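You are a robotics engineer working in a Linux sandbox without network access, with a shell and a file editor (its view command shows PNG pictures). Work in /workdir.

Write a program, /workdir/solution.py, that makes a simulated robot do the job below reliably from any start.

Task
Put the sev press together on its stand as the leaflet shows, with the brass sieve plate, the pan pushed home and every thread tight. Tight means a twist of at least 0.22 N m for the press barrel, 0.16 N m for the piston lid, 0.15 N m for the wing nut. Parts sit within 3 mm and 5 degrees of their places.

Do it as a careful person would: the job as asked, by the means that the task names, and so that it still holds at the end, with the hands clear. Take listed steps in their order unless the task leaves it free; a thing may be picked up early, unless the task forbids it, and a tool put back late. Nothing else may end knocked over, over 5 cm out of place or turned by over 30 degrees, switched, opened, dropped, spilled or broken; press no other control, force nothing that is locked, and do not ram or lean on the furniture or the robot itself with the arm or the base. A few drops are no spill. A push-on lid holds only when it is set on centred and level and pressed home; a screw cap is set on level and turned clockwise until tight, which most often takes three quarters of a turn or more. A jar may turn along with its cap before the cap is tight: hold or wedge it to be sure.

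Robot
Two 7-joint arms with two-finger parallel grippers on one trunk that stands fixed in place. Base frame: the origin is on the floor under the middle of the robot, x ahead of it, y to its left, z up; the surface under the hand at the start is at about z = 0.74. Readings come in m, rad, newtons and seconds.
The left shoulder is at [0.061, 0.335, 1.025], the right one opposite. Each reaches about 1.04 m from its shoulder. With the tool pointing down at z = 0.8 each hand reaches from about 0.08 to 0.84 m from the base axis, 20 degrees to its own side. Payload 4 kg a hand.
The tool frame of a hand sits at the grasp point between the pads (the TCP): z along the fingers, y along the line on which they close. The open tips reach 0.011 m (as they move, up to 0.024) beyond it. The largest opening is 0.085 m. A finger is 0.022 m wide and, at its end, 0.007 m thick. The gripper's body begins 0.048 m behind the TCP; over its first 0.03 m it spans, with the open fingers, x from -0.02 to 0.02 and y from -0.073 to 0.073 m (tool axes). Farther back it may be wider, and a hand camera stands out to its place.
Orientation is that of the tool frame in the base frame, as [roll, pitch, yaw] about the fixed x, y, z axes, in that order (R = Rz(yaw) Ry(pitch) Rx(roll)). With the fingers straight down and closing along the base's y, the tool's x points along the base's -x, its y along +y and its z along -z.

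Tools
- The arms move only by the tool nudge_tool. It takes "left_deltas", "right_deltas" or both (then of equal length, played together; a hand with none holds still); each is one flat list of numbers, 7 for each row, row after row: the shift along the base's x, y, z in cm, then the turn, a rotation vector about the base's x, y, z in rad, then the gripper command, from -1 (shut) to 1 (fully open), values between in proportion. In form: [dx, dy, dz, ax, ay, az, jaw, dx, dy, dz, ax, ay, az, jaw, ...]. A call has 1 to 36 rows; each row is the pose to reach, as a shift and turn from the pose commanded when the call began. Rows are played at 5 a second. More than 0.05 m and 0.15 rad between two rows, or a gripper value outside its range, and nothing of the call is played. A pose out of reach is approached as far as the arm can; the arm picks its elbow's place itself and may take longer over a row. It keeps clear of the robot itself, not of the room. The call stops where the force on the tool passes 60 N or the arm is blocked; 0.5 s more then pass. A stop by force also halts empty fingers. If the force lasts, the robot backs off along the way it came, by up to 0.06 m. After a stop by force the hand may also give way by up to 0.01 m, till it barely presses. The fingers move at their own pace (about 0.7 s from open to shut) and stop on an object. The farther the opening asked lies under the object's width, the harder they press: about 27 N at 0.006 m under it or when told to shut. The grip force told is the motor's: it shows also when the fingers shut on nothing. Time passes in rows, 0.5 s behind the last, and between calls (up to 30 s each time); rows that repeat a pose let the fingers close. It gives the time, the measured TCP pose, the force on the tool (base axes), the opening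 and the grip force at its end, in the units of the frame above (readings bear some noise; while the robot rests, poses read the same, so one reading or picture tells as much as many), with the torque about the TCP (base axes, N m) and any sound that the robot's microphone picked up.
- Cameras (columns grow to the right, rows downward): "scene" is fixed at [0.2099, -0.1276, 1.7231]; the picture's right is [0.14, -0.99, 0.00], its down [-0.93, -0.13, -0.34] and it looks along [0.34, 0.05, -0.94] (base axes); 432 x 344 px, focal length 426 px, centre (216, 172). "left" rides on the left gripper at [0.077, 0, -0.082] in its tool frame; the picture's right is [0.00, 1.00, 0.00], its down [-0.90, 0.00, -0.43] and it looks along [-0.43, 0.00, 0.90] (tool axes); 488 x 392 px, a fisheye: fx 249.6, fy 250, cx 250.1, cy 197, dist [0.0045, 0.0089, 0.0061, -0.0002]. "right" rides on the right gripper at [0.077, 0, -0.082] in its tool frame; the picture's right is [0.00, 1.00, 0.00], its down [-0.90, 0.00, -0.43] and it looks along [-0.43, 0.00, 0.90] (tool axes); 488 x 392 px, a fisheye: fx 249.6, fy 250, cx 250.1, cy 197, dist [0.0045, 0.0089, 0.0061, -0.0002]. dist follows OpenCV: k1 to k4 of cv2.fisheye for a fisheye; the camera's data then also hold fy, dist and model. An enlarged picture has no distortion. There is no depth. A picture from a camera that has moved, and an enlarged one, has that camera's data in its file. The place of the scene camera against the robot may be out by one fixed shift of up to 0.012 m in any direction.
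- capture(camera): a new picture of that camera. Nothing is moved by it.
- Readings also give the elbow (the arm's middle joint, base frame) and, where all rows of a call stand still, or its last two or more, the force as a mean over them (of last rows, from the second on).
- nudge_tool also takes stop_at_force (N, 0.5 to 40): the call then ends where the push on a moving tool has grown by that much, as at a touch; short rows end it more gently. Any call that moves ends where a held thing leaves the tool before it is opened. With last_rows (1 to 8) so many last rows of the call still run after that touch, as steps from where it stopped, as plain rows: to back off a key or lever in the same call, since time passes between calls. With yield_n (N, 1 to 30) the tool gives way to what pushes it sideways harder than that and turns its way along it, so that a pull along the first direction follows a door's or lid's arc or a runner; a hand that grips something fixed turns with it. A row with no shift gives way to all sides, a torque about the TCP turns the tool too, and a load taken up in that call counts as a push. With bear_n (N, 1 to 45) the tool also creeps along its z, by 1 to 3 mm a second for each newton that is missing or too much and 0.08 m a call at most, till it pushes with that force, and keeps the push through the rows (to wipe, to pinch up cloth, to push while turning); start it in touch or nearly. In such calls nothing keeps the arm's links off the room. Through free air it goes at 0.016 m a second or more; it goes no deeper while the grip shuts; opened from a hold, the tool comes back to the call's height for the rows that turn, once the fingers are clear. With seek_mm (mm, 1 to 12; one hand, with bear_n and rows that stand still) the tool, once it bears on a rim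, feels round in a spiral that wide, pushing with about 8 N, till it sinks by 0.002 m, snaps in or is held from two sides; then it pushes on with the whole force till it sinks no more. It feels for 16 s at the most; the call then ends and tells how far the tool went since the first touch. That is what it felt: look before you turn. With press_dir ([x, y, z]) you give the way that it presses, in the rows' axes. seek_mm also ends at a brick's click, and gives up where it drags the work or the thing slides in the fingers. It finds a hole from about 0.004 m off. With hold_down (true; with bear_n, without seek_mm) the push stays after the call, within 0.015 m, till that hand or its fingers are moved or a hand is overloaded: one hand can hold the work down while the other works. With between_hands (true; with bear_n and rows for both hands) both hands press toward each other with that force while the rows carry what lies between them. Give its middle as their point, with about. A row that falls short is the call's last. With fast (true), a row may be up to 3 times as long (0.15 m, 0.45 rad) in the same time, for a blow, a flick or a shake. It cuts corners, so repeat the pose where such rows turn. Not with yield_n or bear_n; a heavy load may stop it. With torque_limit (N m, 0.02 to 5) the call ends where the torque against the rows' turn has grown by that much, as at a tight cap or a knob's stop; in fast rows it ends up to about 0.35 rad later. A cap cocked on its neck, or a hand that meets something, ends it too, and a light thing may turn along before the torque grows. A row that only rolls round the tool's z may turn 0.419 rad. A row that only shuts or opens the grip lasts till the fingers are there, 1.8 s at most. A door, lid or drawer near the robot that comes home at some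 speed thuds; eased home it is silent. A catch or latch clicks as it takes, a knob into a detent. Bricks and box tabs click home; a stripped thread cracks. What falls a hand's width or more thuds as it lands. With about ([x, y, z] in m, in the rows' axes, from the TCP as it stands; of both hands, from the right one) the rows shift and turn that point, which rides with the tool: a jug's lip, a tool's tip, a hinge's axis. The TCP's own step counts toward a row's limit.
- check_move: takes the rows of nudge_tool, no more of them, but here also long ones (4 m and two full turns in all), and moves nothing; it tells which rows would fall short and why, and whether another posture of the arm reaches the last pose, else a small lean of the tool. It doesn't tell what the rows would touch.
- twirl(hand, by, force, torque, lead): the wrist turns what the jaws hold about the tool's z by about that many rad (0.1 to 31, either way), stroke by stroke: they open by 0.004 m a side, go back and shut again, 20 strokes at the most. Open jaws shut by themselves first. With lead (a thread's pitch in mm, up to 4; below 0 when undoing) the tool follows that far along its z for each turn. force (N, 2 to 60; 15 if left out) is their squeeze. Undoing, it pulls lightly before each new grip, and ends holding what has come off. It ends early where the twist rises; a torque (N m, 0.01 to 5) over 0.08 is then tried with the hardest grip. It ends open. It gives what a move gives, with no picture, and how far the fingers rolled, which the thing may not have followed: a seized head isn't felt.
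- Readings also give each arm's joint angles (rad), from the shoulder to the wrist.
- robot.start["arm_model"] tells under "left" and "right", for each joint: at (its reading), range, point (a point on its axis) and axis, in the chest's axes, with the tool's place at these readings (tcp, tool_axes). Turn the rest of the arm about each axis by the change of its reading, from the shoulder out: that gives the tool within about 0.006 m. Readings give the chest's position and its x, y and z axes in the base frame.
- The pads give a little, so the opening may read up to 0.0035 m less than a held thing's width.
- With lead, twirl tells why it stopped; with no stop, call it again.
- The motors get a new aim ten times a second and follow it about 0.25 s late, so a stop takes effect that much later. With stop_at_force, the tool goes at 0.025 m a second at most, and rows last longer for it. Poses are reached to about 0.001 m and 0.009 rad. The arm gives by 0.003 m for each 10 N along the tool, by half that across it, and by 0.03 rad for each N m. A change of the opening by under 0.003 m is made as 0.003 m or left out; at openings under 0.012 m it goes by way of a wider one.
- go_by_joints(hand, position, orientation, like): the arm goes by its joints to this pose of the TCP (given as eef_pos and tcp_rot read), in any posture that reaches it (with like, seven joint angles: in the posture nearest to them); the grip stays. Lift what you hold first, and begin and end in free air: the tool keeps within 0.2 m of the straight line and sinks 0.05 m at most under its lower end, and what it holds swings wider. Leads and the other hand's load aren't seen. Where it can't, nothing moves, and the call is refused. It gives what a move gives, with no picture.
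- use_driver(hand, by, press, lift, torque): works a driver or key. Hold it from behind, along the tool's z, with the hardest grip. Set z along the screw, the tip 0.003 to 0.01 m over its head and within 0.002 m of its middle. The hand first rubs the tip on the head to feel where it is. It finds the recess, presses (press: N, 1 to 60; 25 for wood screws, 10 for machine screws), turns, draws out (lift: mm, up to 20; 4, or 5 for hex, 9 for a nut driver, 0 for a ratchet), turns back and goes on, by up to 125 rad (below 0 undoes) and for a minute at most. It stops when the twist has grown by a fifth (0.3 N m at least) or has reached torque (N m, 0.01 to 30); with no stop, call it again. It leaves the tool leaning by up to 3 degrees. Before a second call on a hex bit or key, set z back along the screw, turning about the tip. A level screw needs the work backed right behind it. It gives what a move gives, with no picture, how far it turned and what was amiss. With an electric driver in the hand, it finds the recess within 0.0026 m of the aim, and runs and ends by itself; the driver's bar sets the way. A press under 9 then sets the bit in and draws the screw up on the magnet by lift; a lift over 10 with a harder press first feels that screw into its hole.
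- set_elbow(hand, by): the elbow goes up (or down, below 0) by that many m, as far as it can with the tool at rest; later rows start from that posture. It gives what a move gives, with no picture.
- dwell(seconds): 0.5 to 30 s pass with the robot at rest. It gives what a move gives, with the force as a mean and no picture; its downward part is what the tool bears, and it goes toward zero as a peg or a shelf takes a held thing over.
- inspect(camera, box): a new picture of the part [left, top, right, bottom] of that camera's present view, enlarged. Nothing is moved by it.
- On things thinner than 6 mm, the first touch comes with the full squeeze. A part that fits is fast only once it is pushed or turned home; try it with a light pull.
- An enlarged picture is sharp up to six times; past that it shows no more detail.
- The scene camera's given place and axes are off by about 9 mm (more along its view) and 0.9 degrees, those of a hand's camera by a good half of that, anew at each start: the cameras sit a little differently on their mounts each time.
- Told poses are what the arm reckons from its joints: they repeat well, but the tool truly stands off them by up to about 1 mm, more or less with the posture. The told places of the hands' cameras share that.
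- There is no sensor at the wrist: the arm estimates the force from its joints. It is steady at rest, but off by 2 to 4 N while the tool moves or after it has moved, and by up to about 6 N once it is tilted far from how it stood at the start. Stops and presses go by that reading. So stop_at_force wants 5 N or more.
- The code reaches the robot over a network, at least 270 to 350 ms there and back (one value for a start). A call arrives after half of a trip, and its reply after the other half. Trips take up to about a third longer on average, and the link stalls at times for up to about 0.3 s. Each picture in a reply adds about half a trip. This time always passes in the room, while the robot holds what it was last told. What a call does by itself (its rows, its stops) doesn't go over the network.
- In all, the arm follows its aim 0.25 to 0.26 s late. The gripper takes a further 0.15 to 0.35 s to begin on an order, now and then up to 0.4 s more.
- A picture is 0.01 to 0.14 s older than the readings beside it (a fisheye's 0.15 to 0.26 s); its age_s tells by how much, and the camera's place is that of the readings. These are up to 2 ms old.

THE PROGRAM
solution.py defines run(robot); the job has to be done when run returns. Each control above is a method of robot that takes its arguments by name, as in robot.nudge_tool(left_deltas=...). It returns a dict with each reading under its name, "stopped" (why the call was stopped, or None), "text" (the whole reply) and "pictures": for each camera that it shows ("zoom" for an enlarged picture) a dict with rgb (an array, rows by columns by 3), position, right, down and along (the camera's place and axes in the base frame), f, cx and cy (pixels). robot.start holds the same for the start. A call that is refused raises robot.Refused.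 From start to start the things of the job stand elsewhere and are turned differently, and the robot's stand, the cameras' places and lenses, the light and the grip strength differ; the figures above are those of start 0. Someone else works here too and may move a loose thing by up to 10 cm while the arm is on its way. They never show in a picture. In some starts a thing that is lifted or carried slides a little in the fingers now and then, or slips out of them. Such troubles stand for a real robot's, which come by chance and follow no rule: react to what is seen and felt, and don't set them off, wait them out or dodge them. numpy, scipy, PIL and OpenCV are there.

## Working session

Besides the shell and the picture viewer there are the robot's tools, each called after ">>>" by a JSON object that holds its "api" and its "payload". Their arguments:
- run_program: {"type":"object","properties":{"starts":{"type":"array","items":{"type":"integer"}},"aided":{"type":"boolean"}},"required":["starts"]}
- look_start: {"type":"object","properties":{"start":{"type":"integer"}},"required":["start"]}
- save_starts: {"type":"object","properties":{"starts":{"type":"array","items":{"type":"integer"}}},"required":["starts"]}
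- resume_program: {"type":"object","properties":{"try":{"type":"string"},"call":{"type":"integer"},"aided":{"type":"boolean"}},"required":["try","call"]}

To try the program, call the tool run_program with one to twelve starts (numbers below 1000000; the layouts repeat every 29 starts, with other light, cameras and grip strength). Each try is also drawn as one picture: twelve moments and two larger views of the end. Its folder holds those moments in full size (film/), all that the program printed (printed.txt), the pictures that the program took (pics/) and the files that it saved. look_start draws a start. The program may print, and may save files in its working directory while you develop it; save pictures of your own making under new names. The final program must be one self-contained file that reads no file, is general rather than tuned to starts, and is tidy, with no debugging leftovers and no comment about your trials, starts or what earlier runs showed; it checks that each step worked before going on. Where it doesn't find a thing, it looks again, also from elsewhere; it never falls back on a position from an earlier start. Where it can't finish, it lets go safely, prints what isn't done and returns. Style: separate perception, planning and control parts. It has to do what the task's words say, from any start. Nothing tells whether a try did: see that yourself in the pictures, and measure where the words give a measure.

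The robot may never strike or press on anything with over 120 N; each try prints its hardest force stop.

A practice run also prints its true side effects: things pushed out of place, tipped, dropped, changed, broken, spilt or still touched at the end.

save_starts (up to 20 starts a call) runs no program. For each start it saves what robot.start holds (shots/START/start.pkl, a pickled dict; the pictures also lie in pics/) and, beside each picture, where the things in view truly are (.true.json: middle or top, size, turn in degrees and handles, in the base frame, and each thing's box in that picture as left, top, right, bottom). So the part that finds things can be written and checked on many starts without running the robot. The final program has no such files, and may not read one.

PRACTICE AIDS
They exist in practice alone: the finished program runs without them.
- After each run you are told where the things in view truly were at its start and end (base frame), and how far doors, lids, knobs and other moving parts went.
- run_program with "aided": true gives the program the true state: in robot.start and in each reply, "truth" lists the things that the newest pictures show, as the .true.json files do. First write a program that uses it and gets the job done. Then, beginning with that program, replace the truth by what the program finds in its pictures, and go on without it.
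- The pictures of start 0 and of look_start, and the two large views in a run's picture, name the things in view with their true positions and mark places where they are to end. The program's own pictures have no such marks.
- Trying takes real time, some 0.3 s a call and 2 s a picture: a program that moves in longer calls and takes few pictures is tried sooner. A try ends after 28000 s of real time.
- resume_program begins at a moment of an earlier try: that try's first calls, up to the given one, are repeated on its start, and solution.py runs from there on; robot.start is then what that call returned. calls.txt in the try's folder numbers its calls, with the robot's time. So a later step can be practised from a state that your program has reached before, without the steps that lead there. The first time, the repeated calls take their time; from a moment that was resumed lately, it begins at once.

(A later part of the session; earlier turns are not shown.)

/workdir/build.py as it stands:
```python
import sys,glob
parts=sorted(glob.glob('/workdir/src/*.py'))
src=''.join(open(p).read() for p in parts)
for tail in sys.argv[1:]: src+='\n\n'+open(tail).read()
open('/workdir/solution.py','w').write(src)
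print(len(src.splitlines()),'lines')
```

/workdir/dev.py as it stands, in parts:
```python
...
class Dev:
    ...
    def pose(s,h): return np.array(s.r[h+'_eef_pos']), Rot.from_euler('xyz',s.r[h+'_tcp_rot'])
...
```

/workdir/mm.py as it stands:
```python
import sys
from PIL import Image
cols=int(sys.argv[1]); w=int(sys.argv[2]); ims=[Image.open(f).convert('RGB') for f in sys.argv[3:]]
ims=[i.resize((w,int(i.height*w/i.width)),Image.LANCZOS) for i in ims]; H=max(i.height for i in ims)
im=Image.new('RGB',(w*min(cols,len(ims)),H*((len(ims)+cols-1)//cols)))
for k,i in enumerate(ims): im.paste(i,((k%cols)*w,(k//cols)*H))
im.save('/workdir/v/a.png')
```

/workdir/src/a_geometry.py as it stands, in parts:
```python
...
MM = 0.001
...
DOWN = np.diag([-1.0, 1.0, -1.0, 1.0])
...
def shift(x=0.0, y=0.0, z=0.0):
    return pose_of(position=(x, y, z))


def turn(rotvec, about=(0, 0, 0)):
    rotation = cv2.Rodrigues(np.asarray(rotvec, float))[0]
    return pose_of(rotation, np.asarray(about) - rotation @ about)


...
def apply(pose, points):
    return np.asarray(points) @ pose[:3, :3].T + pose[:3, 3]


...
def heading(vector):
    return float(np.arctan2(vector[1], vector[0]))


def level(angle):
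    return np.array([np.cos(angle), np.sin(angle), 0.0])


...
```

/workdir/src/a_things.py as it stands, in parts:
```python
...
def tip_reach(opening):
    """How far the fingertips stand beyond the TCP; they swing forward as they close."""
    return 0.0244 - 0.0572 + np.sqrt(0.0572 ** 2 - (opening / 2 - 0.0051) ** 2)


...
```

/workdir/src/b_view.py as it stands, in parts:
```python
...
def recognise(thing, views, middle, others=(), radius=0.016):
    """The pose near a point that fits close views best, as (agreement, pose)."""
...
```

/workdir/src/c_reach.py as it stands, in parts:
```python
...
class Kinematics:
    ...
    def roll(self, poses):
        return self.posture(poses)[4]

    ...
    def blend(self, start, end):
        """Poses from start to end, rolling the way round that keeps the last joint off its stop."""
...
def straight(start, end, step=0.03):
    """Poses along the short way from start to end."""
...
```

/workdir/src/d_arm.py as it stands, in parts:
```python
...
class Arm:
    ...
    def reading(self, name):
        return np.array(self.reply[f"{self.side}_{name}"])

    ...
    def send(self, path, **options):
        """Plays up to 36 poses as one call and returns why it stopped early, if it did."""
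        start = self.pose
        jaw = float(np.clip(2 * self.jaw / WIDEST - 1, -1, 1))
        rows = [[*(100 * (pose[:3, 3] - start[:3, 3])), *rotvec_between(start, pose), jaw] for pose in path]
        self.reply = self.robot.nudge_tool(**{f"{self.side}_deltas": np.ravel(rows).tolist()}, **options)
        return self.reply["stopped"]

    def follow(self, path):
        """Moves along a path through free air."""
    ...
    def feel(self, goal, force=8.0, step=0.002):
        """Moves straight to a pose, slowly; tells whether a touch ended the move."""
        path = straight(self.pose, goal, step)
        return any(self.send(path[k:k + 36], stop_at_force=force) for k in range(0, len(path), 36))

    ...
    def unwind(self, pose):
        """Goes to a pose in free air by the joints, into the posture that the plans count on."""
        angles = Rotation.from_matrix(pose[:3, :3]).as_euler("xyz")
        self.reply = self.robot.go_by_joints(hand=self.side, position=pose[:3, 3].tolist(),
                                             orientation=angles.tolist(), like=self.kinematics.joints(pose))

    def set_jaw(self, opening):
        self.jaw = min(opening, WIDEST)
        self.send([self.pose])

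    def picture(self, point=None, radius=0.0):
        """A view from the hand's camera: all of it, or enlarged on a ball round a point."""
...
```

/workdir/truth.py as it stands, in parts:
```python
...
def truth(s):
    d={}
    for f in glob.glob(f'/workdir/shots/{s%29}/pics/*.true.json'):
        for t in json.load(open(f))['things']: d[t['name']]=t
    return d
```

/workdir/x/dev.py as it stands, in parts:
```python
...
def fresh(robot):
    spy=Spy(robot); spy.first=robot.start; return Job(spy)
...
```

>>> {"api": "run_program", "payload": {"starts": [9,13,15,24,28], "aided": true}}

```text
start 9: the program ran to its end; ended at 79 s after 37 calls; force stops 0; side effects: none; picture: runs/025_start9/film.png
truly, at the start (base frame, m): press stand middle [0.683, -0.105, 0.777], turned -84.0 degrees; catch pan middle [0.705, 0.163, 0.771], turned -96.0 degrees; lugged cup middle [0.56, 0.144, 0.762], turned 73.0 degrees; brass sieve plate middle [0.64, 0.054, 0.759], turned -96.0 degrees; crank middle [0.522, -0.286, 0.759], turned -108.0 degrees; press barrel middle [0.704, -0.255, 0.775], turned 130.0 degrees; piston lid middle [0.769, -0.387, 0.779], turned 50.0 degrees; wing nut middle [0.655, -0.483, 0.747], turned 169.0 degrees; barrel board middle [0.656, -0.33, 0.748], turned -90.0 degrees; cup and plate board middle [0.656, 0.113, 0.749], turned -96.0 degrees; steel slot plate middle [0.714, 0.046, 0.759], turned -96.0 degrees
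truly, at the end (base frame, m): press stand middle [0.683, -0.105, 0.777], turned -84.0 degrees; catch pan middle [0.705, 0.163, 0.771], turned -96.0 degrees; lugged cup middle [0.56, 0.144, 0.762], turned 73.0 degrees; brass sieve plate middle [0.64, 0.054, 0.759], turned -96.0 degrees; crank middle [0.522, -0.286, 0.759], turned -108.0 degrees; press barrel middle [0.704, -0.255, 0.775], turned 130.0 degrees; piston lid middle [0.769, -0.387, 0.779], turned 50.0 degrees; wing nut middle [0.656, -0.483, 0.747], turned 169.0 degrees; barrel board middle [0.656, -0.33, 0.748], turned -90.0 degrees
start [0.655, -0.483, 0.747] 169.0 90 [0.74, 0.755] open 0.0853 F [-0.2  0.3  0.3] z 1.0598 
above [0.655, -0.483, 0.747] 169.0 90 [0.74, 0.755] open 0.0216 F [-0.3  0.5  1.4] z 0.7895 
pressed [0.655, -0.483, 0.747] 169.0 90 [0.74, 0.755] open 0.0216 F [-1.5 -0.1  2.2] z 0.7735 stopped in row 28 (right hand): the force on the tool changed by as much as was asked; the commanded pose now lies on the row's line, as far along as the tool got
tip h 0.009355465582726818
off [0.657, -0.483, 0.747] 168.0 90 [0.735, 0.76] open 0.0216 F [-1.3  0.8  1.1] z 0.7839 
down [0.657, -0.483, 0.747] 168.0 90 [0.735, 0.76] open 0.0464 F [-0.4  1.3 -0.1] z 0.7657 
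shut [0.657, -0.483, 0.749] 171.0 88 [0.734, 0.763] open 0.0315 F [-1.   0.2  2.1] z 0.7673 
lift [0.656, -0.483, 0.747] 169.0 90 [0.735, 0.76] open 0.0315 F [0.  0.6 0.1] z 0.8809 
hard [0.656, -0.483, 0.747] 169.0 90 [0.735, 0.76] open 0.0 F [0.1 0.8 0.2] z 0.8814 
dwell [0.656, -0.483, 0.747] 169.0 90 [0.735, 0.76] open 0.0 F [0.  0.8 0.3] z 0.8814 
turn0.6 [0.656, -0.483, 0.747] 169.0 90 [0.735, 0.76] open 0.0 F [-1.1 -0.7  0.7] z 0.8815 
turn-0.6 [0.656, -0.483, 0.747] 169.0 90 [0.735, 0.76] open 0.0 F [-0.5  2.3  0.2] z 0.881 
turn0 [0.656, -0.483, 0.747] 169.0 90 [0.735, 0.76] open 0.0 F [-1.1  1.5  0.2] z 0.8822

start 13: the program ran to its end; ended at 76 s after 37 calls; force stops 0; side effects: none; picture: runs/025_start13/film.png
truly, at the start (base frame, m): press stand middle [0.625, 0.042, 0.777], turned -113.0 degrees; catch pan middle [0.679, 0.331, 0.771], turned -151.0 degrees; lugged cup middle [0.555, 0.331, 0.762], turned -34.0 degrees; brass sieve plate middle [0.605, 0.215, 0.759], turned -87.0 degrees; crank middle [0.572, -0.298, 0.759], turned -3.0 degrees; press barrel middle [0.651, -0.13, 0.787], turned -90.0 degrees; piston lid middle [0.674, -0.218, 0.779], turned -177.0 degrees; wing nut middle [0.473, -0.139, 0.747], turned 151.0 degrees; cup and plate board middle [0.612, 0.276, 0.749], turned -87.0 degrees; barrel board middle [0.606, -0.18, 0.748], turned -90.0 degrees; steel slot plate middle [0.68, 0.219, 0.759], turned -87.0 degrees
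truly, at the end (base frame, m): press stand middle [0.625, 0.042, 0.777], turned -113.0 degrees; catch pan middle [0.679, 0.331, 0.771], turned -151.0 degrees; lugged cup middle [0.555, 0.331, 0.762], turned -34.0 degrees; brass sieve plate middle [0.605, 0.215, 0.759], turned -87.0 degrees; crank middle [0.572, -0.298, 0.759], turned -3.0 degrees; press barrel middle [0.651, -0.13, 0.787], turned -90.0 degrees; piston lid middle [0.661, -0.196, 0.769], turned 120.0 degrees; wing nut middle [0.474, -0.14, 0.747], turned 147.0 degrees; barrel board middle [0.606, -0.18, 0.748], turned -90.0 degrees; cup and plate board middle [0.612, 0.276, 0.749], turned -87.0 degrees; press leaflet middle [0.871, -0.048, 0.873], turned -82.0 degrees; steel slot plate middle [0.68, 0.219, 0.759], turned -87.0 degrees
start [0.473, -0.139, 0.747] 151.0 90 [0.74, 0.755] open 0.0852 F [-0.6  1.  -3.5] z 1.0597 
above [0.473, -0.139, 0.747] 151.0 90 [0.74, 0.755] open 0.0216 F [0.3 0.5 0.2] z 0.7891 
pressed [0.473, -0.14, 0.747] 151.0 90 [0.74, 0.755] open 0.0216 F [ 1.  -1.3  0. ] z 0.7737 stopped in row 28 (right hand): the force on the tool changed by as much as was asked; the commanded pose now lies on the row's line, as far along as the tool got
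tip h 0.009555465582727019
off [0.475, -0.141, 0.747] 149.0 90 [0.735, 0.76] open 0.0216 F [ 0.7 -0.7 -2.9] z 0.7845 
down [0.475, -0.141, 0.747] 149.0 90 [0.735, 0.76] open 0.0456 F [-0.8 -1.4 -0.8] z 0.7658 stopped in row 10 (right hand): the force on the tool changed by as much as was asked; the commanded pose now lies on the row's line, as far along as the tool got
shut [0.474, -0.14, 0.747] 148.0 89 [0.734, 0.76] open 0.0324 F [-1.4  0.3  1.3] z 0.7671 
lift [0.474, -0.14, 0.747] 147.0 90 [0.735, 0.76] open 0.0316 F [-0.6  1.  -1.9] z 0.8814 
hard [0.474, -0.14, 0.747] 147.0 90 [0.735, 0.76] open 0.0 F [-0.6  1.  -1.6] z 0.8814 
dwell [0.474, -0.14, 0.747] 147.0 90 [0.735, 0.76] open 0.0 F [-0.5  1.  -1.6] z 0.8815 
turn0.6 [0.474, -0.14, 0.747] 147.0 90 [0.735, 0.76] open 0.0 F [ 0.8  1.1 -0.6] z 0.8815 
turn-0.6 [0.474, -0.14, 0.747] 147.0 90 [0.735, 0.76] open 0.0 F [ 1.7  0.7 -2.5] z 0.8819 
turn0 [0.474, -0.14, 0.747] 147.0 90 [0.735, 0.76] open 0.0 F [ 0.   0.2 -1. ] z 0.8817

start 15: the program ran to its end; ended at 71 s after 36 calls; force stops 0; side effects: press nut is still touched; picture: runs/025_start15/film.png
truly, at the start (base frame, m): press stand middle [0.579, 0.054, 0.777], turned -91.0 degrees; catch pan middle [0.657, 0.316, 0.771], turned -94.0 degrees; lugged cup middle [0.517, 0.206, 0.762], turned -102.0 degrees; brass sieve plate middle [0.596, 0.205, 0.759], turned -94.0 degrees; crank middle [0.567, -0.191, 0.769], turned 167.0 degrees; press barrel middle [0.59, -0.089, 0.775], turned 43.0 degrees; piston lid middle [0.654, -0.199, 0.779], turned -13.0 degrees; wing nut middle [0.507, -0.264, 0.757], turned -43.0 degrees; barrel board middle [0.606, -0.18, 0.748], turned -90.0 degrees; cup and plate board middle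 [0.611, 0.264, 0.749], turned -94.0 degrees; steel slot plate middle [0.671, 0.199, 0.759], turned -94.0 degrees
truly, at the end (base frame, m): press stand middle [0.579, 0.054, 0.777], turned -91.0 degrees; catch pan middle [0.657, 0.316, 0.771], turned -94.0 degrees; lugged cup middle [0.517, 0.206, 0.762], turned -102.0 degrees; brass sieve plate middle [0.596, 0.205, 0.759], turned -94.0 degrees; crank middle [0.567, -0.191, 0.769], turned 167.0 degrees; press barrel middle [0.59, -0.089, 0.775], turned 45.0 degrees; piston lid middle [0.654, -0.199, 0.779], turned -13.0 degrees; wing nut middle [0.508, -0.264, 0.873], turned -43.0 degrees; barrel board middle [0.606, -0.18, 0.748], turned -90.0 degrees; cup and plate board middle [0.611, 0.264, 0.749], turned -94.0 degrees; steel slot plate middle [0.671, 0.199, 0.759], turned -94.0 degrees
start [0.507, -0.264, 0.757] -43.0 90 [0.745, 0.77] open 0.0851 F [ 0.5  1.5 -0.6] z 1.0599 
above [0.507, -0.264, 0.757] -43.0 90 [0.745, 0.77] open 0.0207 F [0.2 1.5 1.1] z 0.799 
pressed [0.505, -0.262, 0.757] -44.0 90 [0.75, 0.765] open 0.0207 F [-0.1  0.   0.8] z 0.7837 stopped in row 27 (right hand): the force on the tool changed by as much as was asked; the commanded pose now lies on the row's line, as far along as the tool got
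tip h 0.009555465582726796
off [0.507, -0.264, 0.757] -44.0 90 [0.745, 0.77] open 0.0207 F [ 0.6  2.  -0.7] z 0.7937 
down [0.507, -0.264, 0.757] -44.0 90 [0.745, 0.77] open 0.0459 F [0.7 0.  0.2] z 0.7758 
shut [0.507, -0.264, 0.758] -43.0 91 [0.745, 0.771] open 0.0344 F [-0.9  0.9  0.9] z 0.7766 
lift [0.508, -0.264, 0.874] -43.0 91 [0.861, 0.887] open 0.0344 F [ 1.1 -1.4 -1.1] z 0.8932 
hard [0.507, -0.264, 0.873] -43.0 91 [0.86, 0.886] open 0.0344 F [2.2 2.1 0.3] z 0.8927 
dwell [0.507, -0.264, 0.873] -43.0 91 [0.86, 0.886] open 0.0344 F [2.3 2.  0.4] z 0.8927 
turn0.6 [0.514, -0.256, 0.877] -33.0 125 [0.861, 0.894] open 0.0344 F [-0.8  0.   1.4] z 0.8928 
turn-0.6 [0.501, -0.272, 0.877] -54.0 57 [0.86, 0.893] open 0.0344 F [ 0.7  2.  -2.6] z 0.893 
turn0 [0.508, -0.264, 0.873] -43.0 91 [0.86, 0.886] open 0.0344 F [0.4 0.5 1. ] z 0.8926

start 24: the program ran to its end; ended at 72 s after 35 calls; force stops 0; side effects: none; picture: runs/025_start24/film.png
truly, at the start (base frame, m): press stand middle [0.652, 0.081, 0.777], turned -97.0 degrees; catch pan middle [0.709, 0.375, 0.771], turned -90.0 degrees; lugged cup middle [0.57, 0.235, 0.762], turned -80.0 degrees; brass sieve plate middle [0.656, 0.26, 0.759], turned -90.0 degrees; crank middle [0.533, -0.215, 0.764], turned 137.0 degrees; press barrel middle [0.695, -0.107, 0.775], turned 78.0 degrees; piston lid middle [0.681, -0.221, 0.779], turned -31.0 degrees; wing nut middle [0.575, -0.16, 0.757], turned -31.0 degrees; barrel board middle [0.656, -0.14, 0.748], turned -86.0 degrees
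truly, at the end (base frame, m): press stand middle [0.652, 0.081, 0.777], turned -97.0 degrees; catch pan middle [0.709, 0.375, 0.771], turned -90.0 degrees; lugged cup middle [0.57, 0.235, 0.762], turned -80.0 degrees; brass sieve plate middle [0.656, 0.26, 0.759], turned -90.0 degrees; crank middle [0.533, -0.215, 0.764], turned 137.0 degrees; press barrel middle [0.695, -0.107, 0.775], turned 78.0 degrees; piston lid middle [0.681, -0.221, 0.779], turned -31.0 degrees; wing nut middle [0.577, -0.16, 0.872], turned -31.0 degrees; barrel board middle [0.656, -0.14, 0.748], turned -86.0 degrees; cup and plate board middle [0.666, 0.32, 0.749], turned -90.0 degrees; steel slot plate middle [0.731, 0.26, 0.759], turned -90.0 degrees
start [0.575, -0.16, 0.757] -31.0 90 [0.745, 0.77] open 0.085 F [ 1.3 -0.6  1.5] z 1.0601 
above [0.575, -0.16, 0.757] -31.0 90 [0.745, 0.77] open 0.0207 F [-0.5  0.3  1.1] z 0.799 
pressed [0.573, -0.158, 0.757] -32.0 90 [0.75, 0.765] open 0.0211 F [-0.2  0.6  0.8] z 0.7838 stopped in row 27 (right hand): the force on the tool changed by as much as was asked; the commanded pose now lies on the row's line, as far along as the tool got
tip h 0.009655465582727008
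off [0.575, -0.159, 0.757] -32.0 90 [0.745, 0.77] open 0.0207 F [ 1.3 -0.8 -0.4] z 0.7942 
down [0.575, -0.159, 0.757] -32.0 90 [0.745, 0.77] open 0.046 F [1.8 0.6 1. ] z 0.7757 
shut [0.575, -0.159, 0.757] -31.0 90 [0.745, 0.77] open 0.0347 F [1.6 0.6 1.2] z 0.7761 
lift [0.577, -0.16, 0.874] -31.0 90 [0.861, 0.886] open 0.0347 F [ 0.1  0.3 -1.6] z 0.8927 
hard [0.577, -0.16, 0.873] -31.0 90 [0.861, 0.886] open 0.0335 F [-0.3 -0.1 -1.2] z 0.8923 
dwell [0.577, -0.16, 0.873] -31.0 90 [0.861, 0.886] open 0.0335 F [-0.4 -0.2 -1.1] z 0.8923 
turn0.6 [0.582, -0.151, 0.878] -21.0 125 [0.862, 0.894] open 0.0335 F [-0.1  0.9 -1.3] z 0.893 
turn-0.6 [0.572, -0.17, 0.875] -41.0 56 [0.859, 0.892] open 0.0335 F [0.7 0.9 1.6] z 0.8931 
turn0 [0.577, -0.16, 0.872] -31.0 90 [0.86, 0.884] open 0.0335 F [0.3 0.  1.9] z 0.8917

start 28: the program crashed; ended at 71 s after 31 calls; force stops 0; side effects: none; picture: runs/025_start28/film.png
truly, at the start (base frame, m): press stand middle [0.651, 0.09, 0.777], turned -90.0 degrees; catch pan middle [0.718, 0.367, 0.771], turned -94.0 degrees; lugged cup middle [0.567, 0.23, 0.762], turned -96.0 degrees; brass sieve plate middle [0.658, 0.255, 0.759], turned -94.0 degrees; crank middle [0.652, -0.094, 0.769], turned 4.0 degrees; press barrel middle [0.658, -0.034, 0.775], turned -157.0 degrees; piston lid middle [0.656, -0.258, 0.77], turned -139.0 degrees; wing nut middle [0.592, -0.169, 0.757], turned -91.0 degrees; barrel board middle [0.656, -0.13, 0.748], turned -90.0 degrees; cup and plate board middle [0.672, 0.314, 0.749], turned -94.0 degrees; steel slot plate middle [0.733, 0.25, 0.759], turned -94.0 degrees
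truly, at the end (base frame, m): press stand middle [0.651, 0.09, 0.777], turned -90.0 degrees; catch pan middle [0.718, 0.367, 0.771], turned -94.0 degrees; lugged cup middle [0.567, 0.23, 0.762], turned -96.0 degrees; brass sieve plate middle [0.658, 0.255, 0.759], turned -94.0 degrees; crank middle [0.653, -0.092, 0.769], turned 4.0 degrees; press barrel middle [0.658, -0.032, 0.775], turned -157.0 degrees; piston lid middle [0.656, -0.258, 0.77], turned -139.0 degrees; wing nut middle [0.592, -0.164, 0.757], turned -85.0 degrees; barrel board middle [0.656, -0.129, 0.748], turned -90.0 degrees; cup and plate board middle [0.672, 0.314, 0.749], turned -94.0 degrees; press leaflet middle [0.93, 0.097, 0.873], turned -92.0 degrees
start [0.592, -0.169, 0.757] -91.0 90 [0.745, 0.77] open 0.0851 F [-2.5 -0.4  0.2] z 1.06 
above [0.592, -0.169, 0.757] -91.0 90 [0.745, 0.77] open 0.0211 F [-0.6 -0.2  0.1] z 0.7988 
pressed [0.593, -0.166, 0.757] -94.0 90 [0.75, 0.765] open 0.0211 F [-0.9 -1.   0.8] z 0.7836 stopped in row 27 (right hand): the force on the tool changed by as much as was asked; the commanded pose now lies on the row's line, as far along as the tool got
tip h 0.009455465582726807
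off [0.592, -0.168, 0.757] -94.0 90 [0.745, 0.77] open 0.0211 F [-0.5  0.5 -0.7] z 0.794 
down [0.592, -0.168, 0.757] -94.0 90 [0.745, 0.77] open 0.0465 F [-0.4  1.8 -1.3] z 0.7754 
shut [0.592, -0.17, 0.758] -86.0 87 [0.744, 0.771] open 0.0383 F [-1.1 -1.9 -1. ] z 0.7766 
lift [0.592, -0.164, 0.757] -85.0 90 [0.745, 0.77] open 0.0317 F [-3.2  0.7  0.6] z 0.8929 
hard [0.592, -0.164, 0.757] -85.0 90 [0.745, 0.77] open 0.0 F [-3.   0.8  0.8] z 0.8924 
dwell [0.592, -0.164, 0.757] -85.0 90 [0.745, 0.77] open 0.0 F [-3.   0.8  0.6] z 0.8924 
turn0.6 [0.592, -0.164, 0.757] -85.0 90 [0.745, 0.77] open 0.0 F [-1.2  1.8  2.1] z 0.8927 
Traceback (most recent call last):
  File "solution.py", line 1606, in run
    for s in (.6,-.6,0): arm.follow(straight(arm.pose,p@turn(Y*s))); log(f'turn{s}')
                         ~~~~~~~~~~^^^^^^^^^^^^^^^^^^^^^^^^^^^^^^^^
  File "solution.py", line 1280, in follow
    raise Trouble(f"the {self.side} arm fell short")
<run_path>.Trouble: the right arm fell short
```

```bash
cd /workdir && cat > x/n2.py <<'E'
def run(robot):
    job=fresh(robot); arm=job.arms[1]; spy=arm.robot; job.active=arm; nut=job.things['wing nut']
    for a in job.arms: a.unwind(a.rest)
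    arm.picture(); c=np.array(spy.truth['wing nut']['centre']); floor=.74 if c[2]<.752 else .75
    arm.follow(arm.kinematics.blend(arm.pose,shift(c[0],c[1],floor+.08)@turn(Z*np.pi)@DOWN))
    rng=np.random.default_rng(int(c[0]*1e3)); out=[]
    trials=[(h,e,s) for h in (-.5,.7,2) for e in (-1.5,0,1.5) for s in (.0316,0)]
    for n,k in enumerate(rng.permutation(len(trials))):
        h,e,s=trials[k]
        arm.set_jaw(.046); v=arm.picture(c,.04); t=spy.truth['wing nut']; c=np.array(t['centre'])
        a,p=recognise(nut,[v],c); z=p[:3,2]; roll=np.degrees(np.arcsin(p[2,0]))
        w=level(np.radians(t['yaw'])); w=w*np.sign(w@p[:3,0])*(-1 if roll>0 else 1); ax=np.cross(w,Z); ax*=np.sign(ax@z)
        m=c+.0046*ax+e*MM*w
        base=min([shift(m[0],m[1],floor)@turn(Z*(heading(w)+np.pi/2+f))@DOWN for f in (0,np.pi)],key=lambda p:abs(arm.kinematics.roll(p)))
        at=lambda h: shift(z=h+tip_reach(.0356))@base
        arm.follow(arm.kinematics.blend(arm.pose,at(.03))); arm.follow(straight(arm.pose,at(h*MM),.008)); h0=arm.pose[2,3]-floor-tip_reach(.0356)
        arm.set_jaw(s); o1=arm.opening; f=arm.reading('contact_force')[2]
        arm.follow(straight(arm.pose,at(.03),.006)); o2=arm.opening
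        if o2>.033: arm.set_jaw(0)
        o3=arm.opening; v=arm.picture(apply(arm.pose,[0,0,.02]),.03); t=spy.truth['wing nut']; cv2.imwrite(f'h{n}.png',v.raw[...,::-1])
        out.append(f"h{h} e{e} s{s>0:d} #{n} a{a:.2f} roll{roll:.0f} h0 {h0*1e3:.1f} o {o1*1e3:.1f} {o2*1e3:.1f} {o3*1e3:.1f} F{f:.0f} up{(t['centre'][2]-floor)*1e3:.0f} r{np.ptp(t['foot_top_z'])*1e3:.0f} t{t['tilt']}")
        if t['centre'][2]>floor+.02: arm.feel(at(.001),5,.003)
        arm.set_jaw(.046); arm.follow(straight(arm.pose,at(.055),.01))
    print('\n'.join(sorted(out)))
E
python build.py x/dev.py x/n2.py
```

```text
1609 lines
```

>>> {"api": "run_program", "payload": {"starts": [9,15], "aided": true}}

```text
start 9: the program ran to its end; ended at 358 s after 202 calls; force stops 0; side effects: none; picture: runs/026_start9/film.png
truly, at the start (base frame, m): press stand middle [0.683, -0.105, 0.777], turned -84.0 degrees; catch pan middle [0.705, 0.163, 0.771], turned -96.0 degrees; lugged cup middle [0.56, 0.144, 0.762], turned 73.0 degrees; brass sieve plate middle [0.64, 0.054, 0.759], turned -96.0 degrees; crank middle [0.522, -0.286, 0.759], turned -108.0 degrees; press barrel middle [0.704, -0.255, 0.775], turned 130.0 degrees; piston lid middle [0.769, -0.387, 0.779], turned 50.0 degrees; wing nut middle [0.655, -0.483, 0.747], turned 169.0 degrees; barrel board middle [0.656, -0.33, 0.748], turned -90.0 degrees; cup and plate board middle [0.656, 0.113, 0.749], turned -96.0 degrees; steel slot plate middle [0.714, 0.046, 0.759], turned -96.0 degrees
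truly, at the end (base frame, m): press stand middle [0.683, -0.105, 0.777], turned -84.0 degrees; catch pan middle [0.705, 0.163, 0.771], turned -96.0 degrees; lugged cup middle [0.56, 0.144, 0.762], turned 73.0 degrees; brass sieve plate middle [0.64, 0.054, 0.759], turned -96.0 degrees; crank middle [0.522, -0.286, 0.759], turned -108.0 degrees; press barrel middle [0.704, -0.255, 0.775], turned 130.0 degrees; piston lid middle [0.769, -0.387, 0.779], turned 50.0 degrees; wing nut middle [0.646, -0.506, 0.75], turned 111.0 degrees; barrel board middle [0.656, -0.33, 0.748], turned -90.0 degrees
h-0.5 e-1.5 s0 #6 a0.64 roll0 h0 0.5 o 35.7 35.7 35.7 F2 up40 r22 t0
h-0.5 e-1.5 s1 #3 a0.59 roll-0 h0 -0.2 o 35.7 35.7 35.7 F2 up40 r21 t0
h-0.5 e0 s0 #0 a0.57 roll-0 h0 -0.2 o 35.9 35.9 35.9 F2 up37 r15 t90
h-0.5 e0 s1 #7 a0.63 roll-0 h0 -0.7 o 35.7 35.7 35.7 F3 up39 r21 t1
h-0.5 e1.5 s0 #15 a0.62 roll-0 h0 -1.0 o 35.7 35.7 35.7 F5 up39 r23 t3
h-0.5 e1.5 s1 #4 a0.63 roll-0 h0 -0.1 o 35.7 35.7 35.7 F4 up40 r23 t3
h0.7 e-1.5 s0 #8 a0.62 roll0 h0 0.3 o 35.7 35.7 35.7 F0 up39 r22 t1
h0.7 e-1.5 s1 #16 a0.64 roll-0 h0 0.0 o 35.7 35.7 35.7 F2 up39 r21 t0
h0.7 e0 s0 #10 a0.62 roll0 h0 0.3 o 35.7 35.7 35.7 F3 up39 r21 t1
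h0.7 e0 s1 #2 a0.55 roll0 h0 0.1 o 35.7 35.7 35.7 F1 up40 r21 t0
h0.7 e1.5 s0 #13 a0.65 roll-0 h0 0.3 o 35.7 35.7 35.7 F3 up40 r22 t1
h0.7 e1.5 s1 #12 a0.62 roll0 h0 0.5 o 35.7 35.7 35.7 F2 up40 r22 t2
h2 e-1.5 s0 #5 a0.63 roll-0 h0 0.7 o 35.7 35.7 35.7 F2 up39 r22 t1
h2 e-1.5 s1 #11 a0.63 roll-0 h0 1.6 o 35.7 35.7 35.7 F2 up39 r22 t2
h2 e0 s0 #9 a0.63 roll-0 h0 1.2 o 35.7 35.7 35.7 F1 up39 r21 t0
h2 e0 s1 #14 a0.64 roll-0 h0 1.4 o 35.7 35.7 35.7 F2 up39 r21 t1
h2 e1.5 s0 #1 a0.57 roll-15 h0 0.8 o 0.0 0.0 0.0 F1 up10 r21 t0
h2 e1.5 s1 #17 a0.62 roll0 h0 2.1 o 35.7 35.7 35.7 F4 up37 r23 t3

start 15: the program crashed; ended at 50 s after 24 calls; force stops 0; side effects: none; picture: runs/026_start15/film.png
truly, at the start (base frame, m): press stand middle [0.579, 0.054, 0.777], turned -91.0 degrees; catch pan middle [0.657, 0.316, 0.771], turned -94.0 degrees; lugged cup middle [0.517, 0.206, 0.762], turned -102.0 degrees; brass sieve plate middle [0.596, 0.205, 0.759], turned -94.0 degrees; crank middle [0.567, -0.191, 0.769], turned 167.0 degrees; press barrel middle [0.59, -0.089, 0.775], turned 43.0 degrees; piston lid middle [0.654, -0.199, 0.779], turned -13.0 degrees; wing nut middle [0.507, -0.264, 0.757], turned -43.0 degrees; barrel board middle [0.606, -0.18, 0.748], turned -90.0 degrees; cup and plate board middle [0.611, 0.264, 0.749], turned -94.0 degrees; steel slot plate middle [0.671, 0.199, 0.759], turned -94.0 degrees
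truly, at the end (base frame, m): press stand middle [0.579, 0.054, 0.777], turned -91.0 degrees; catch pan middle [0.657, 0.316, 0.771], turned -94.0 degrees; lugged cup middle [0.517, 0.206, 0.762], turned -102.0 degrees; brass sieve plate middle [0.596, 0.205, 0.759], turned -94.0 degrees; crank middle [0.567, -0.191, 0.769], turned 167.0 degrees; press barrel middle [0.59, -0.089, 0.775], turned 45.0 degrees; piston lid middle [0.654, -0.199, 0.779], turned -13.0 degrees; wing nut middle [0.493, -0.265, 0.747], turned -39.0 degrees; barrel board middle [0.606, -0.18, 0.748], turned -90.0 degrees; cup and plate board middle [0.611, 0.264, 0.749], turned -94.0 degrees; steel slot plate middle [0.671, 0.199, 0.759], turned -94.0 degrees
Traceback (most recent call last):
  File "solution.py", line 1603, in run
    arm.follow(straight(arm.pose,at(.03),.006)); o2=arm.opening
    ~~~~~~~~~~^^^^^^^^^^^^^^^^^^^^^^^^^^^^^^^^^
  File "solution.py", line 1277, in follow
    raise Trouble(f"the {self.side} arm was stopped: {stopped}")
<run_path>.Trouble: the right arm was stopped: stopped in row 5 (right hand): the held thing left the tool; the commanded pose is now the measured one
```

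```bash
cd /workdir && cat > x/n2.py <<'E'
def run(robot):
    job=fresh(robot); arm=job.arms[1]; spy=arm.robot; job.active=arm; nut=job.things['wing nut']
    for a in job.arms: a.unwind(a.rest)
    arm.picture(); c=np.array(spy.truth['wing nut']['centre']); floor=.74 if c[2]<.752 else .75
    arm.follow(arm.kinematics.blend(arm.pose,shift(c[0],c[1],floor+.08)@turn(Z*np.pi)@DOWN))
    rng=np.random.default_rng(int(c[0]*1e3)); out=[]
    trials=[(h,e,s) for h in (-.5,1.5) for e in (-1.5,0,1.5) for s in (.032,.032,0)]
    for n,k in enumerate(sorted(rng.permutation(len(trials)),key=lambda k:(trials[k][2]==0,trials[k][0]))):
        h,e,s=trials[k]
        arm.set_jaw(.046); v=arm.picture(c,.05); t=spy.truth['wing nut']; c=np.array(t['centre'])
        if abs(t['tilt']-90)>10 or abs(c[2]-floor-.007)>.003: print('lost',t); break
        a,p=recognise(nut,[v],c); z=p[:3,2]; roll=np.degrees(np.arcsin(p[2,0]))
        w=level(np.radians(t['yaw'])); w=w*np.sign(w@p[:3,0])*(-1 if roll>0 else 1); ax=np.cross(w,Z); ax*=np.sign(ax@z)
        m=c+.0046*ax+e*MM*w
        base=min([shift(m[0],m[1],floor)@turn(Z*(heading(w)+np.pi/2+f))@DOWN for f in (0,np.pi)],key=lambda p:abs(arm.kinematics.roll(p)))
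        at=lambda h: shift(z=h+tip_reach(.0356))@base
        arm.follow(arm.kinematics.blend(arm.pose,at(.03))); arm.follow(straight(arm.pose,at(h*MM),.008)); h0=arm.pose[2,3]-floor-tip_reach(.0356)
        zoom=lambda tag: cv2.imwrite(f'{tag}{n}.png',arm.picture(apply(arm.pose,[0,0,.015]),.03).raw[...,::-1])
        zoom('a'); arm.set_jaw(s); o1=arm.opening; f=arm.reading('contact_force')[2]; zoom('b'); r1=np.ptp(spy.truth['wing nut']['foot_top_z'])
        arm.send(straight(arm.pose,at(.02),.006)); o2=arm.opening
        zoom('c'); t=spy.truth['wing nut']
        out.append(f"h{h} e{e} s{s>0:d} #{n} a{a:.2f} roll{roll:.0f} cam{np.sign(base[:3,0]@ax):.0f} h0 {h0*1e3:.1f} o {o1*1e3:.1f} {o2*1e3:.1f} F{f:.0f} up{(t['centre'][2]-floor)*1e3:.0f} r{r1*1e3:.0f} {np.ptp(t['foot_top_z'])*1e3:.0f} t{t['tilt']}")
        if t['centre'][2]>floor+.015: arm.feel(at(h0),5,.003)
        arm.set_jaw(.046); arm.follow(straight(arm.pose,at(.055),.01))
    print('\n'.join(sorted(out)))
E
python build.py x/dev.py x/n2.py
```

```text
1610 lines
```

>>> {"api": "run_program", "payload": {"starts": [24,15], "aided": true}}

```text
start 24: the program ran to its end; ended at 285 s after 199 calls; force stops 0; side effects: none; picture: runs/027_start24/film.png
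truly, at the start (base frame, m): press stand middle [0.652, 0.081, 0.777], turned -97.0 degrees; catch pan middle [0.709, 0.375, 0.771], turned -90.0 degrees; lugged cup middle [0.57, 0.235, 0.762], turned -80.0 degrees; brass sieve plate middle [0.656, 0.26, 0.759], turned -90.0 degrees; crank middle [0.533, -0.215, 0.764], turned 137.0 degrees; press barrel middle [0.695, -0.107, 0.775], turned 78.0 degrees; piston lid middle [0.681, -0.221, 0.779], turned -31.0 degrees; wing nut middle [0.575, -0.16, 0.757], turned -31.0 degrees; barrel board middle [0.656, -0.14, 0.748], turned -86.0 degrees
truly, at the end (base frame, m): press stand middle [0.652, 0.081, 0.777], turned -97.0 degrees; catch pan middle [0.709, 0.375, 0.771], turned -90.0 degrees; lugged cup middle [0.57, 0.235, 0.762], turned -80.0 degrees; brass sieve plate middle [0.656, 0.26, 0.759], turned -90.0 degrees; crank middle [0.533, -0.215, 0.764], turned 137.0 degrees; press barrel middle [0.695, -0.107, 0.775], turned 78.0 degrees; piston lid middle [0.681, -0.221, 0.779], turned -31.0 degrees; wing nut middle [0.576, -0.137, 0.76], turned -40.0 degrees; barrel board middle [0.656, -0.14, 0.748], turned -86.0 degrees; cup and plate board middle [0.666, 0.32, 0.749], turned -90.0 degrees; steel slot plate middle [0.731, 0.26, 0.759], turned -90.0 degrees
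lost {'name': 'wing nut', 'centre': [0.576, -0.137, 0.76], 'size': [0.036, 0.015, 0.021], 'yaw': -40.0, 'tilt': 0, 'foot_top_z': [0.75, 0.771]}
h-0.5 e-1.5 s0 #13 a0.60 roll-17 cam-1 h0 -0.9 o 35.1 35.1 F4 up25 r24 25 t90
h-0.5 e-1.5 s1 #3 a0.59 roll-17 cam-1 h0 -0.8 o 35.5 35.5 F5 up25 r24 25 t90
h-0.5 e-1.5 s1 #4 a0.60 roll-17 cam-1 h0 -0.6 o 35.1 35.1 F2 up25 r26 25 t89
h-0.5 e0 s0 #12 a0.59 roll-16 cam-1 h0 0.0 o 35.1 35.1 F3 up26 r25 25 t90
h-0.5 e0 s1 #1 a0.59 roll-16 cam-1 h0 -0.4 o 35.1 35.1 F3 up25 r25 25 t90
h-0.5 e0 s1 #2 a0.60 roll-16 cam-1 h0 -0.4 o 35.1 35.1 F4 up26 r25 25 t90
h-0.5 e1.5 s0 #14 a0.59 roll-16 cam-1 h0 -0.9 o 35.1 35.1 F4 up26 r25 25 t90
h-0.5 e1.5 s1 #0 a0.60 roll-16 cam-1 h0 -1.1 o 35.5 35.5 F4 up25 r24 25 t90
h-0.5 e1.5 s1 #5 a0.57 roll-16 cam-1 h0 -0.4 o 35.1 35.1 F2 up26 r25 25 t90
h1.5 e-1.5 s1 #10 a0.59 roll-16 cam-1 h0 0.5 o 35.5 35.5 F4 up25 r24 24 t90
h1.5 e-1.5 s1 #9 a0.60 roll-16 cam-1 h0 1.5 o 35.5 35.5 F2 up25 r23 23 t90
h1.5 e0 s1 #6 a0.60 roll-17 cam-1 h0 0.8 o 35.5 35.5 F1 up26 r24 24 t90
h1.5 e0 s1 #8 a0.60 roll-16 cam-1 h0 1.0 o 35.5 35.5 F2 up25 r25 25 t90
h1.5 e1.5 s0 #15 a0.59 roll-17 cam-1 h0 1.7 o 14.0 14.0 F12 up20 r42 42 t81
h1.5 e1.5 s1 #11 a0.58 roll-17 cam-1 h0 -0.1 o 35.5 35.5 F2 up26 r25 25 t90
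h1.5 e1.5 s1 #7 a0.58 roll-17 cam-1 h0 0.5 o 35.1 35.1 F1 up26 r25 25 t90

start 15: the program ran to its end; ended at 70 s after 44 calls; force stops 0; side effects: none; picture: runs/027_start15/film.png
truly, at the start (base frame, m): press stand middle [0.579, 0.054, 0.777], turned -91.0 degrees; catch pan middle [0.657, 0.316, 0.771], turned -94.0 degrees; lugged cup middle [0.517, 0.206, 0.762], turned -102.0 degrees; brass sieve plate middle [0.596, 0.205, 0.759], turned -94.0 degrees; crank middle [0.567, -0.191, 0.769], turned 167.0 degrees; press barrel middle [0.59, -0.089, 0.775], turned 43.0 degrees; piston lid middle [0.654, -0.199, 0.779], turned -13.0 degrees; wing nut middle [0.507, -0.264, 0.757], turned -43.0 degrees; barrel board middle [0.606, -0.18, 0.748], turned -90.0 degrees; cup and plate board middle [0.611, 0.264, 0.749], turned -94.0 degrees; steel slot plate middle [0.671, 0.199, 0.759], turned -94.0 degrees
truly, at the end (base frame, m): press stand middle [0.579, 0.054, 0.777], turned -91.0 degrees; catch pan middle [0.657, 0.316, 0.771], turned -94.0 degrees; lugged cup middle [0.517, 0.206, 0.762], turned -102.0 degrees; brass sieve plate middle [0.596, 0.205, 0.759], turned -94.0 degrees; crank middle [0.567, -0.191, 0.769], turned 167.0 degrees; press barrel middle [0.59, -0.089, 0.775], turned 45.0 degrees; piston lid middle [0.654, -0.199, 0.779], turned -13.0 degrees; wing nut middle [0.496, -0.265, 0.751], turned -32.0 degrees; barrel board middle [0.606, -0.18, 0.748], turned -90.0 degrees; cup and plate board middle [0.611, 0.264, 0.749], turned -94.0 degrees; steel slot plate middle [0.671, 0.199, 0.759], turned -94.0 degrees
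lost {'name': 'wing nut', 'centre': [0.496, -0.265, 0.751], 'size': [0.036, 0.015, 0.021], 'yaw': -32.0, 'tilt': 111, 'foot_top_z': [0.735, 0.766]}
h-0.5 e-1.5 s1 #1 a0.62 roll-16 cam-1 h0 -0.7 o 35.5 35.5 F3 up26 r25 25 t91
h-0.5 e-1.5 s1 #2 a0.60 roll-16 cam-1 h0 -0.3 o 35.2 31.8 F2 up1 r25 31 t111
h-0.5 e1.5 s1 #0 a0.62 roll-16 cam-1 h0 -0.8 o 35.5 35.5 F4 up26 r24 24 t90
```

```bash
cd /workdir && python mm.py 5 300 runs/027_start15/{a1,b1,c1,b2,c2}.png runs/027_start24/{a15,b15,a3,b3,c3}.png
```

```text
(no output)
```

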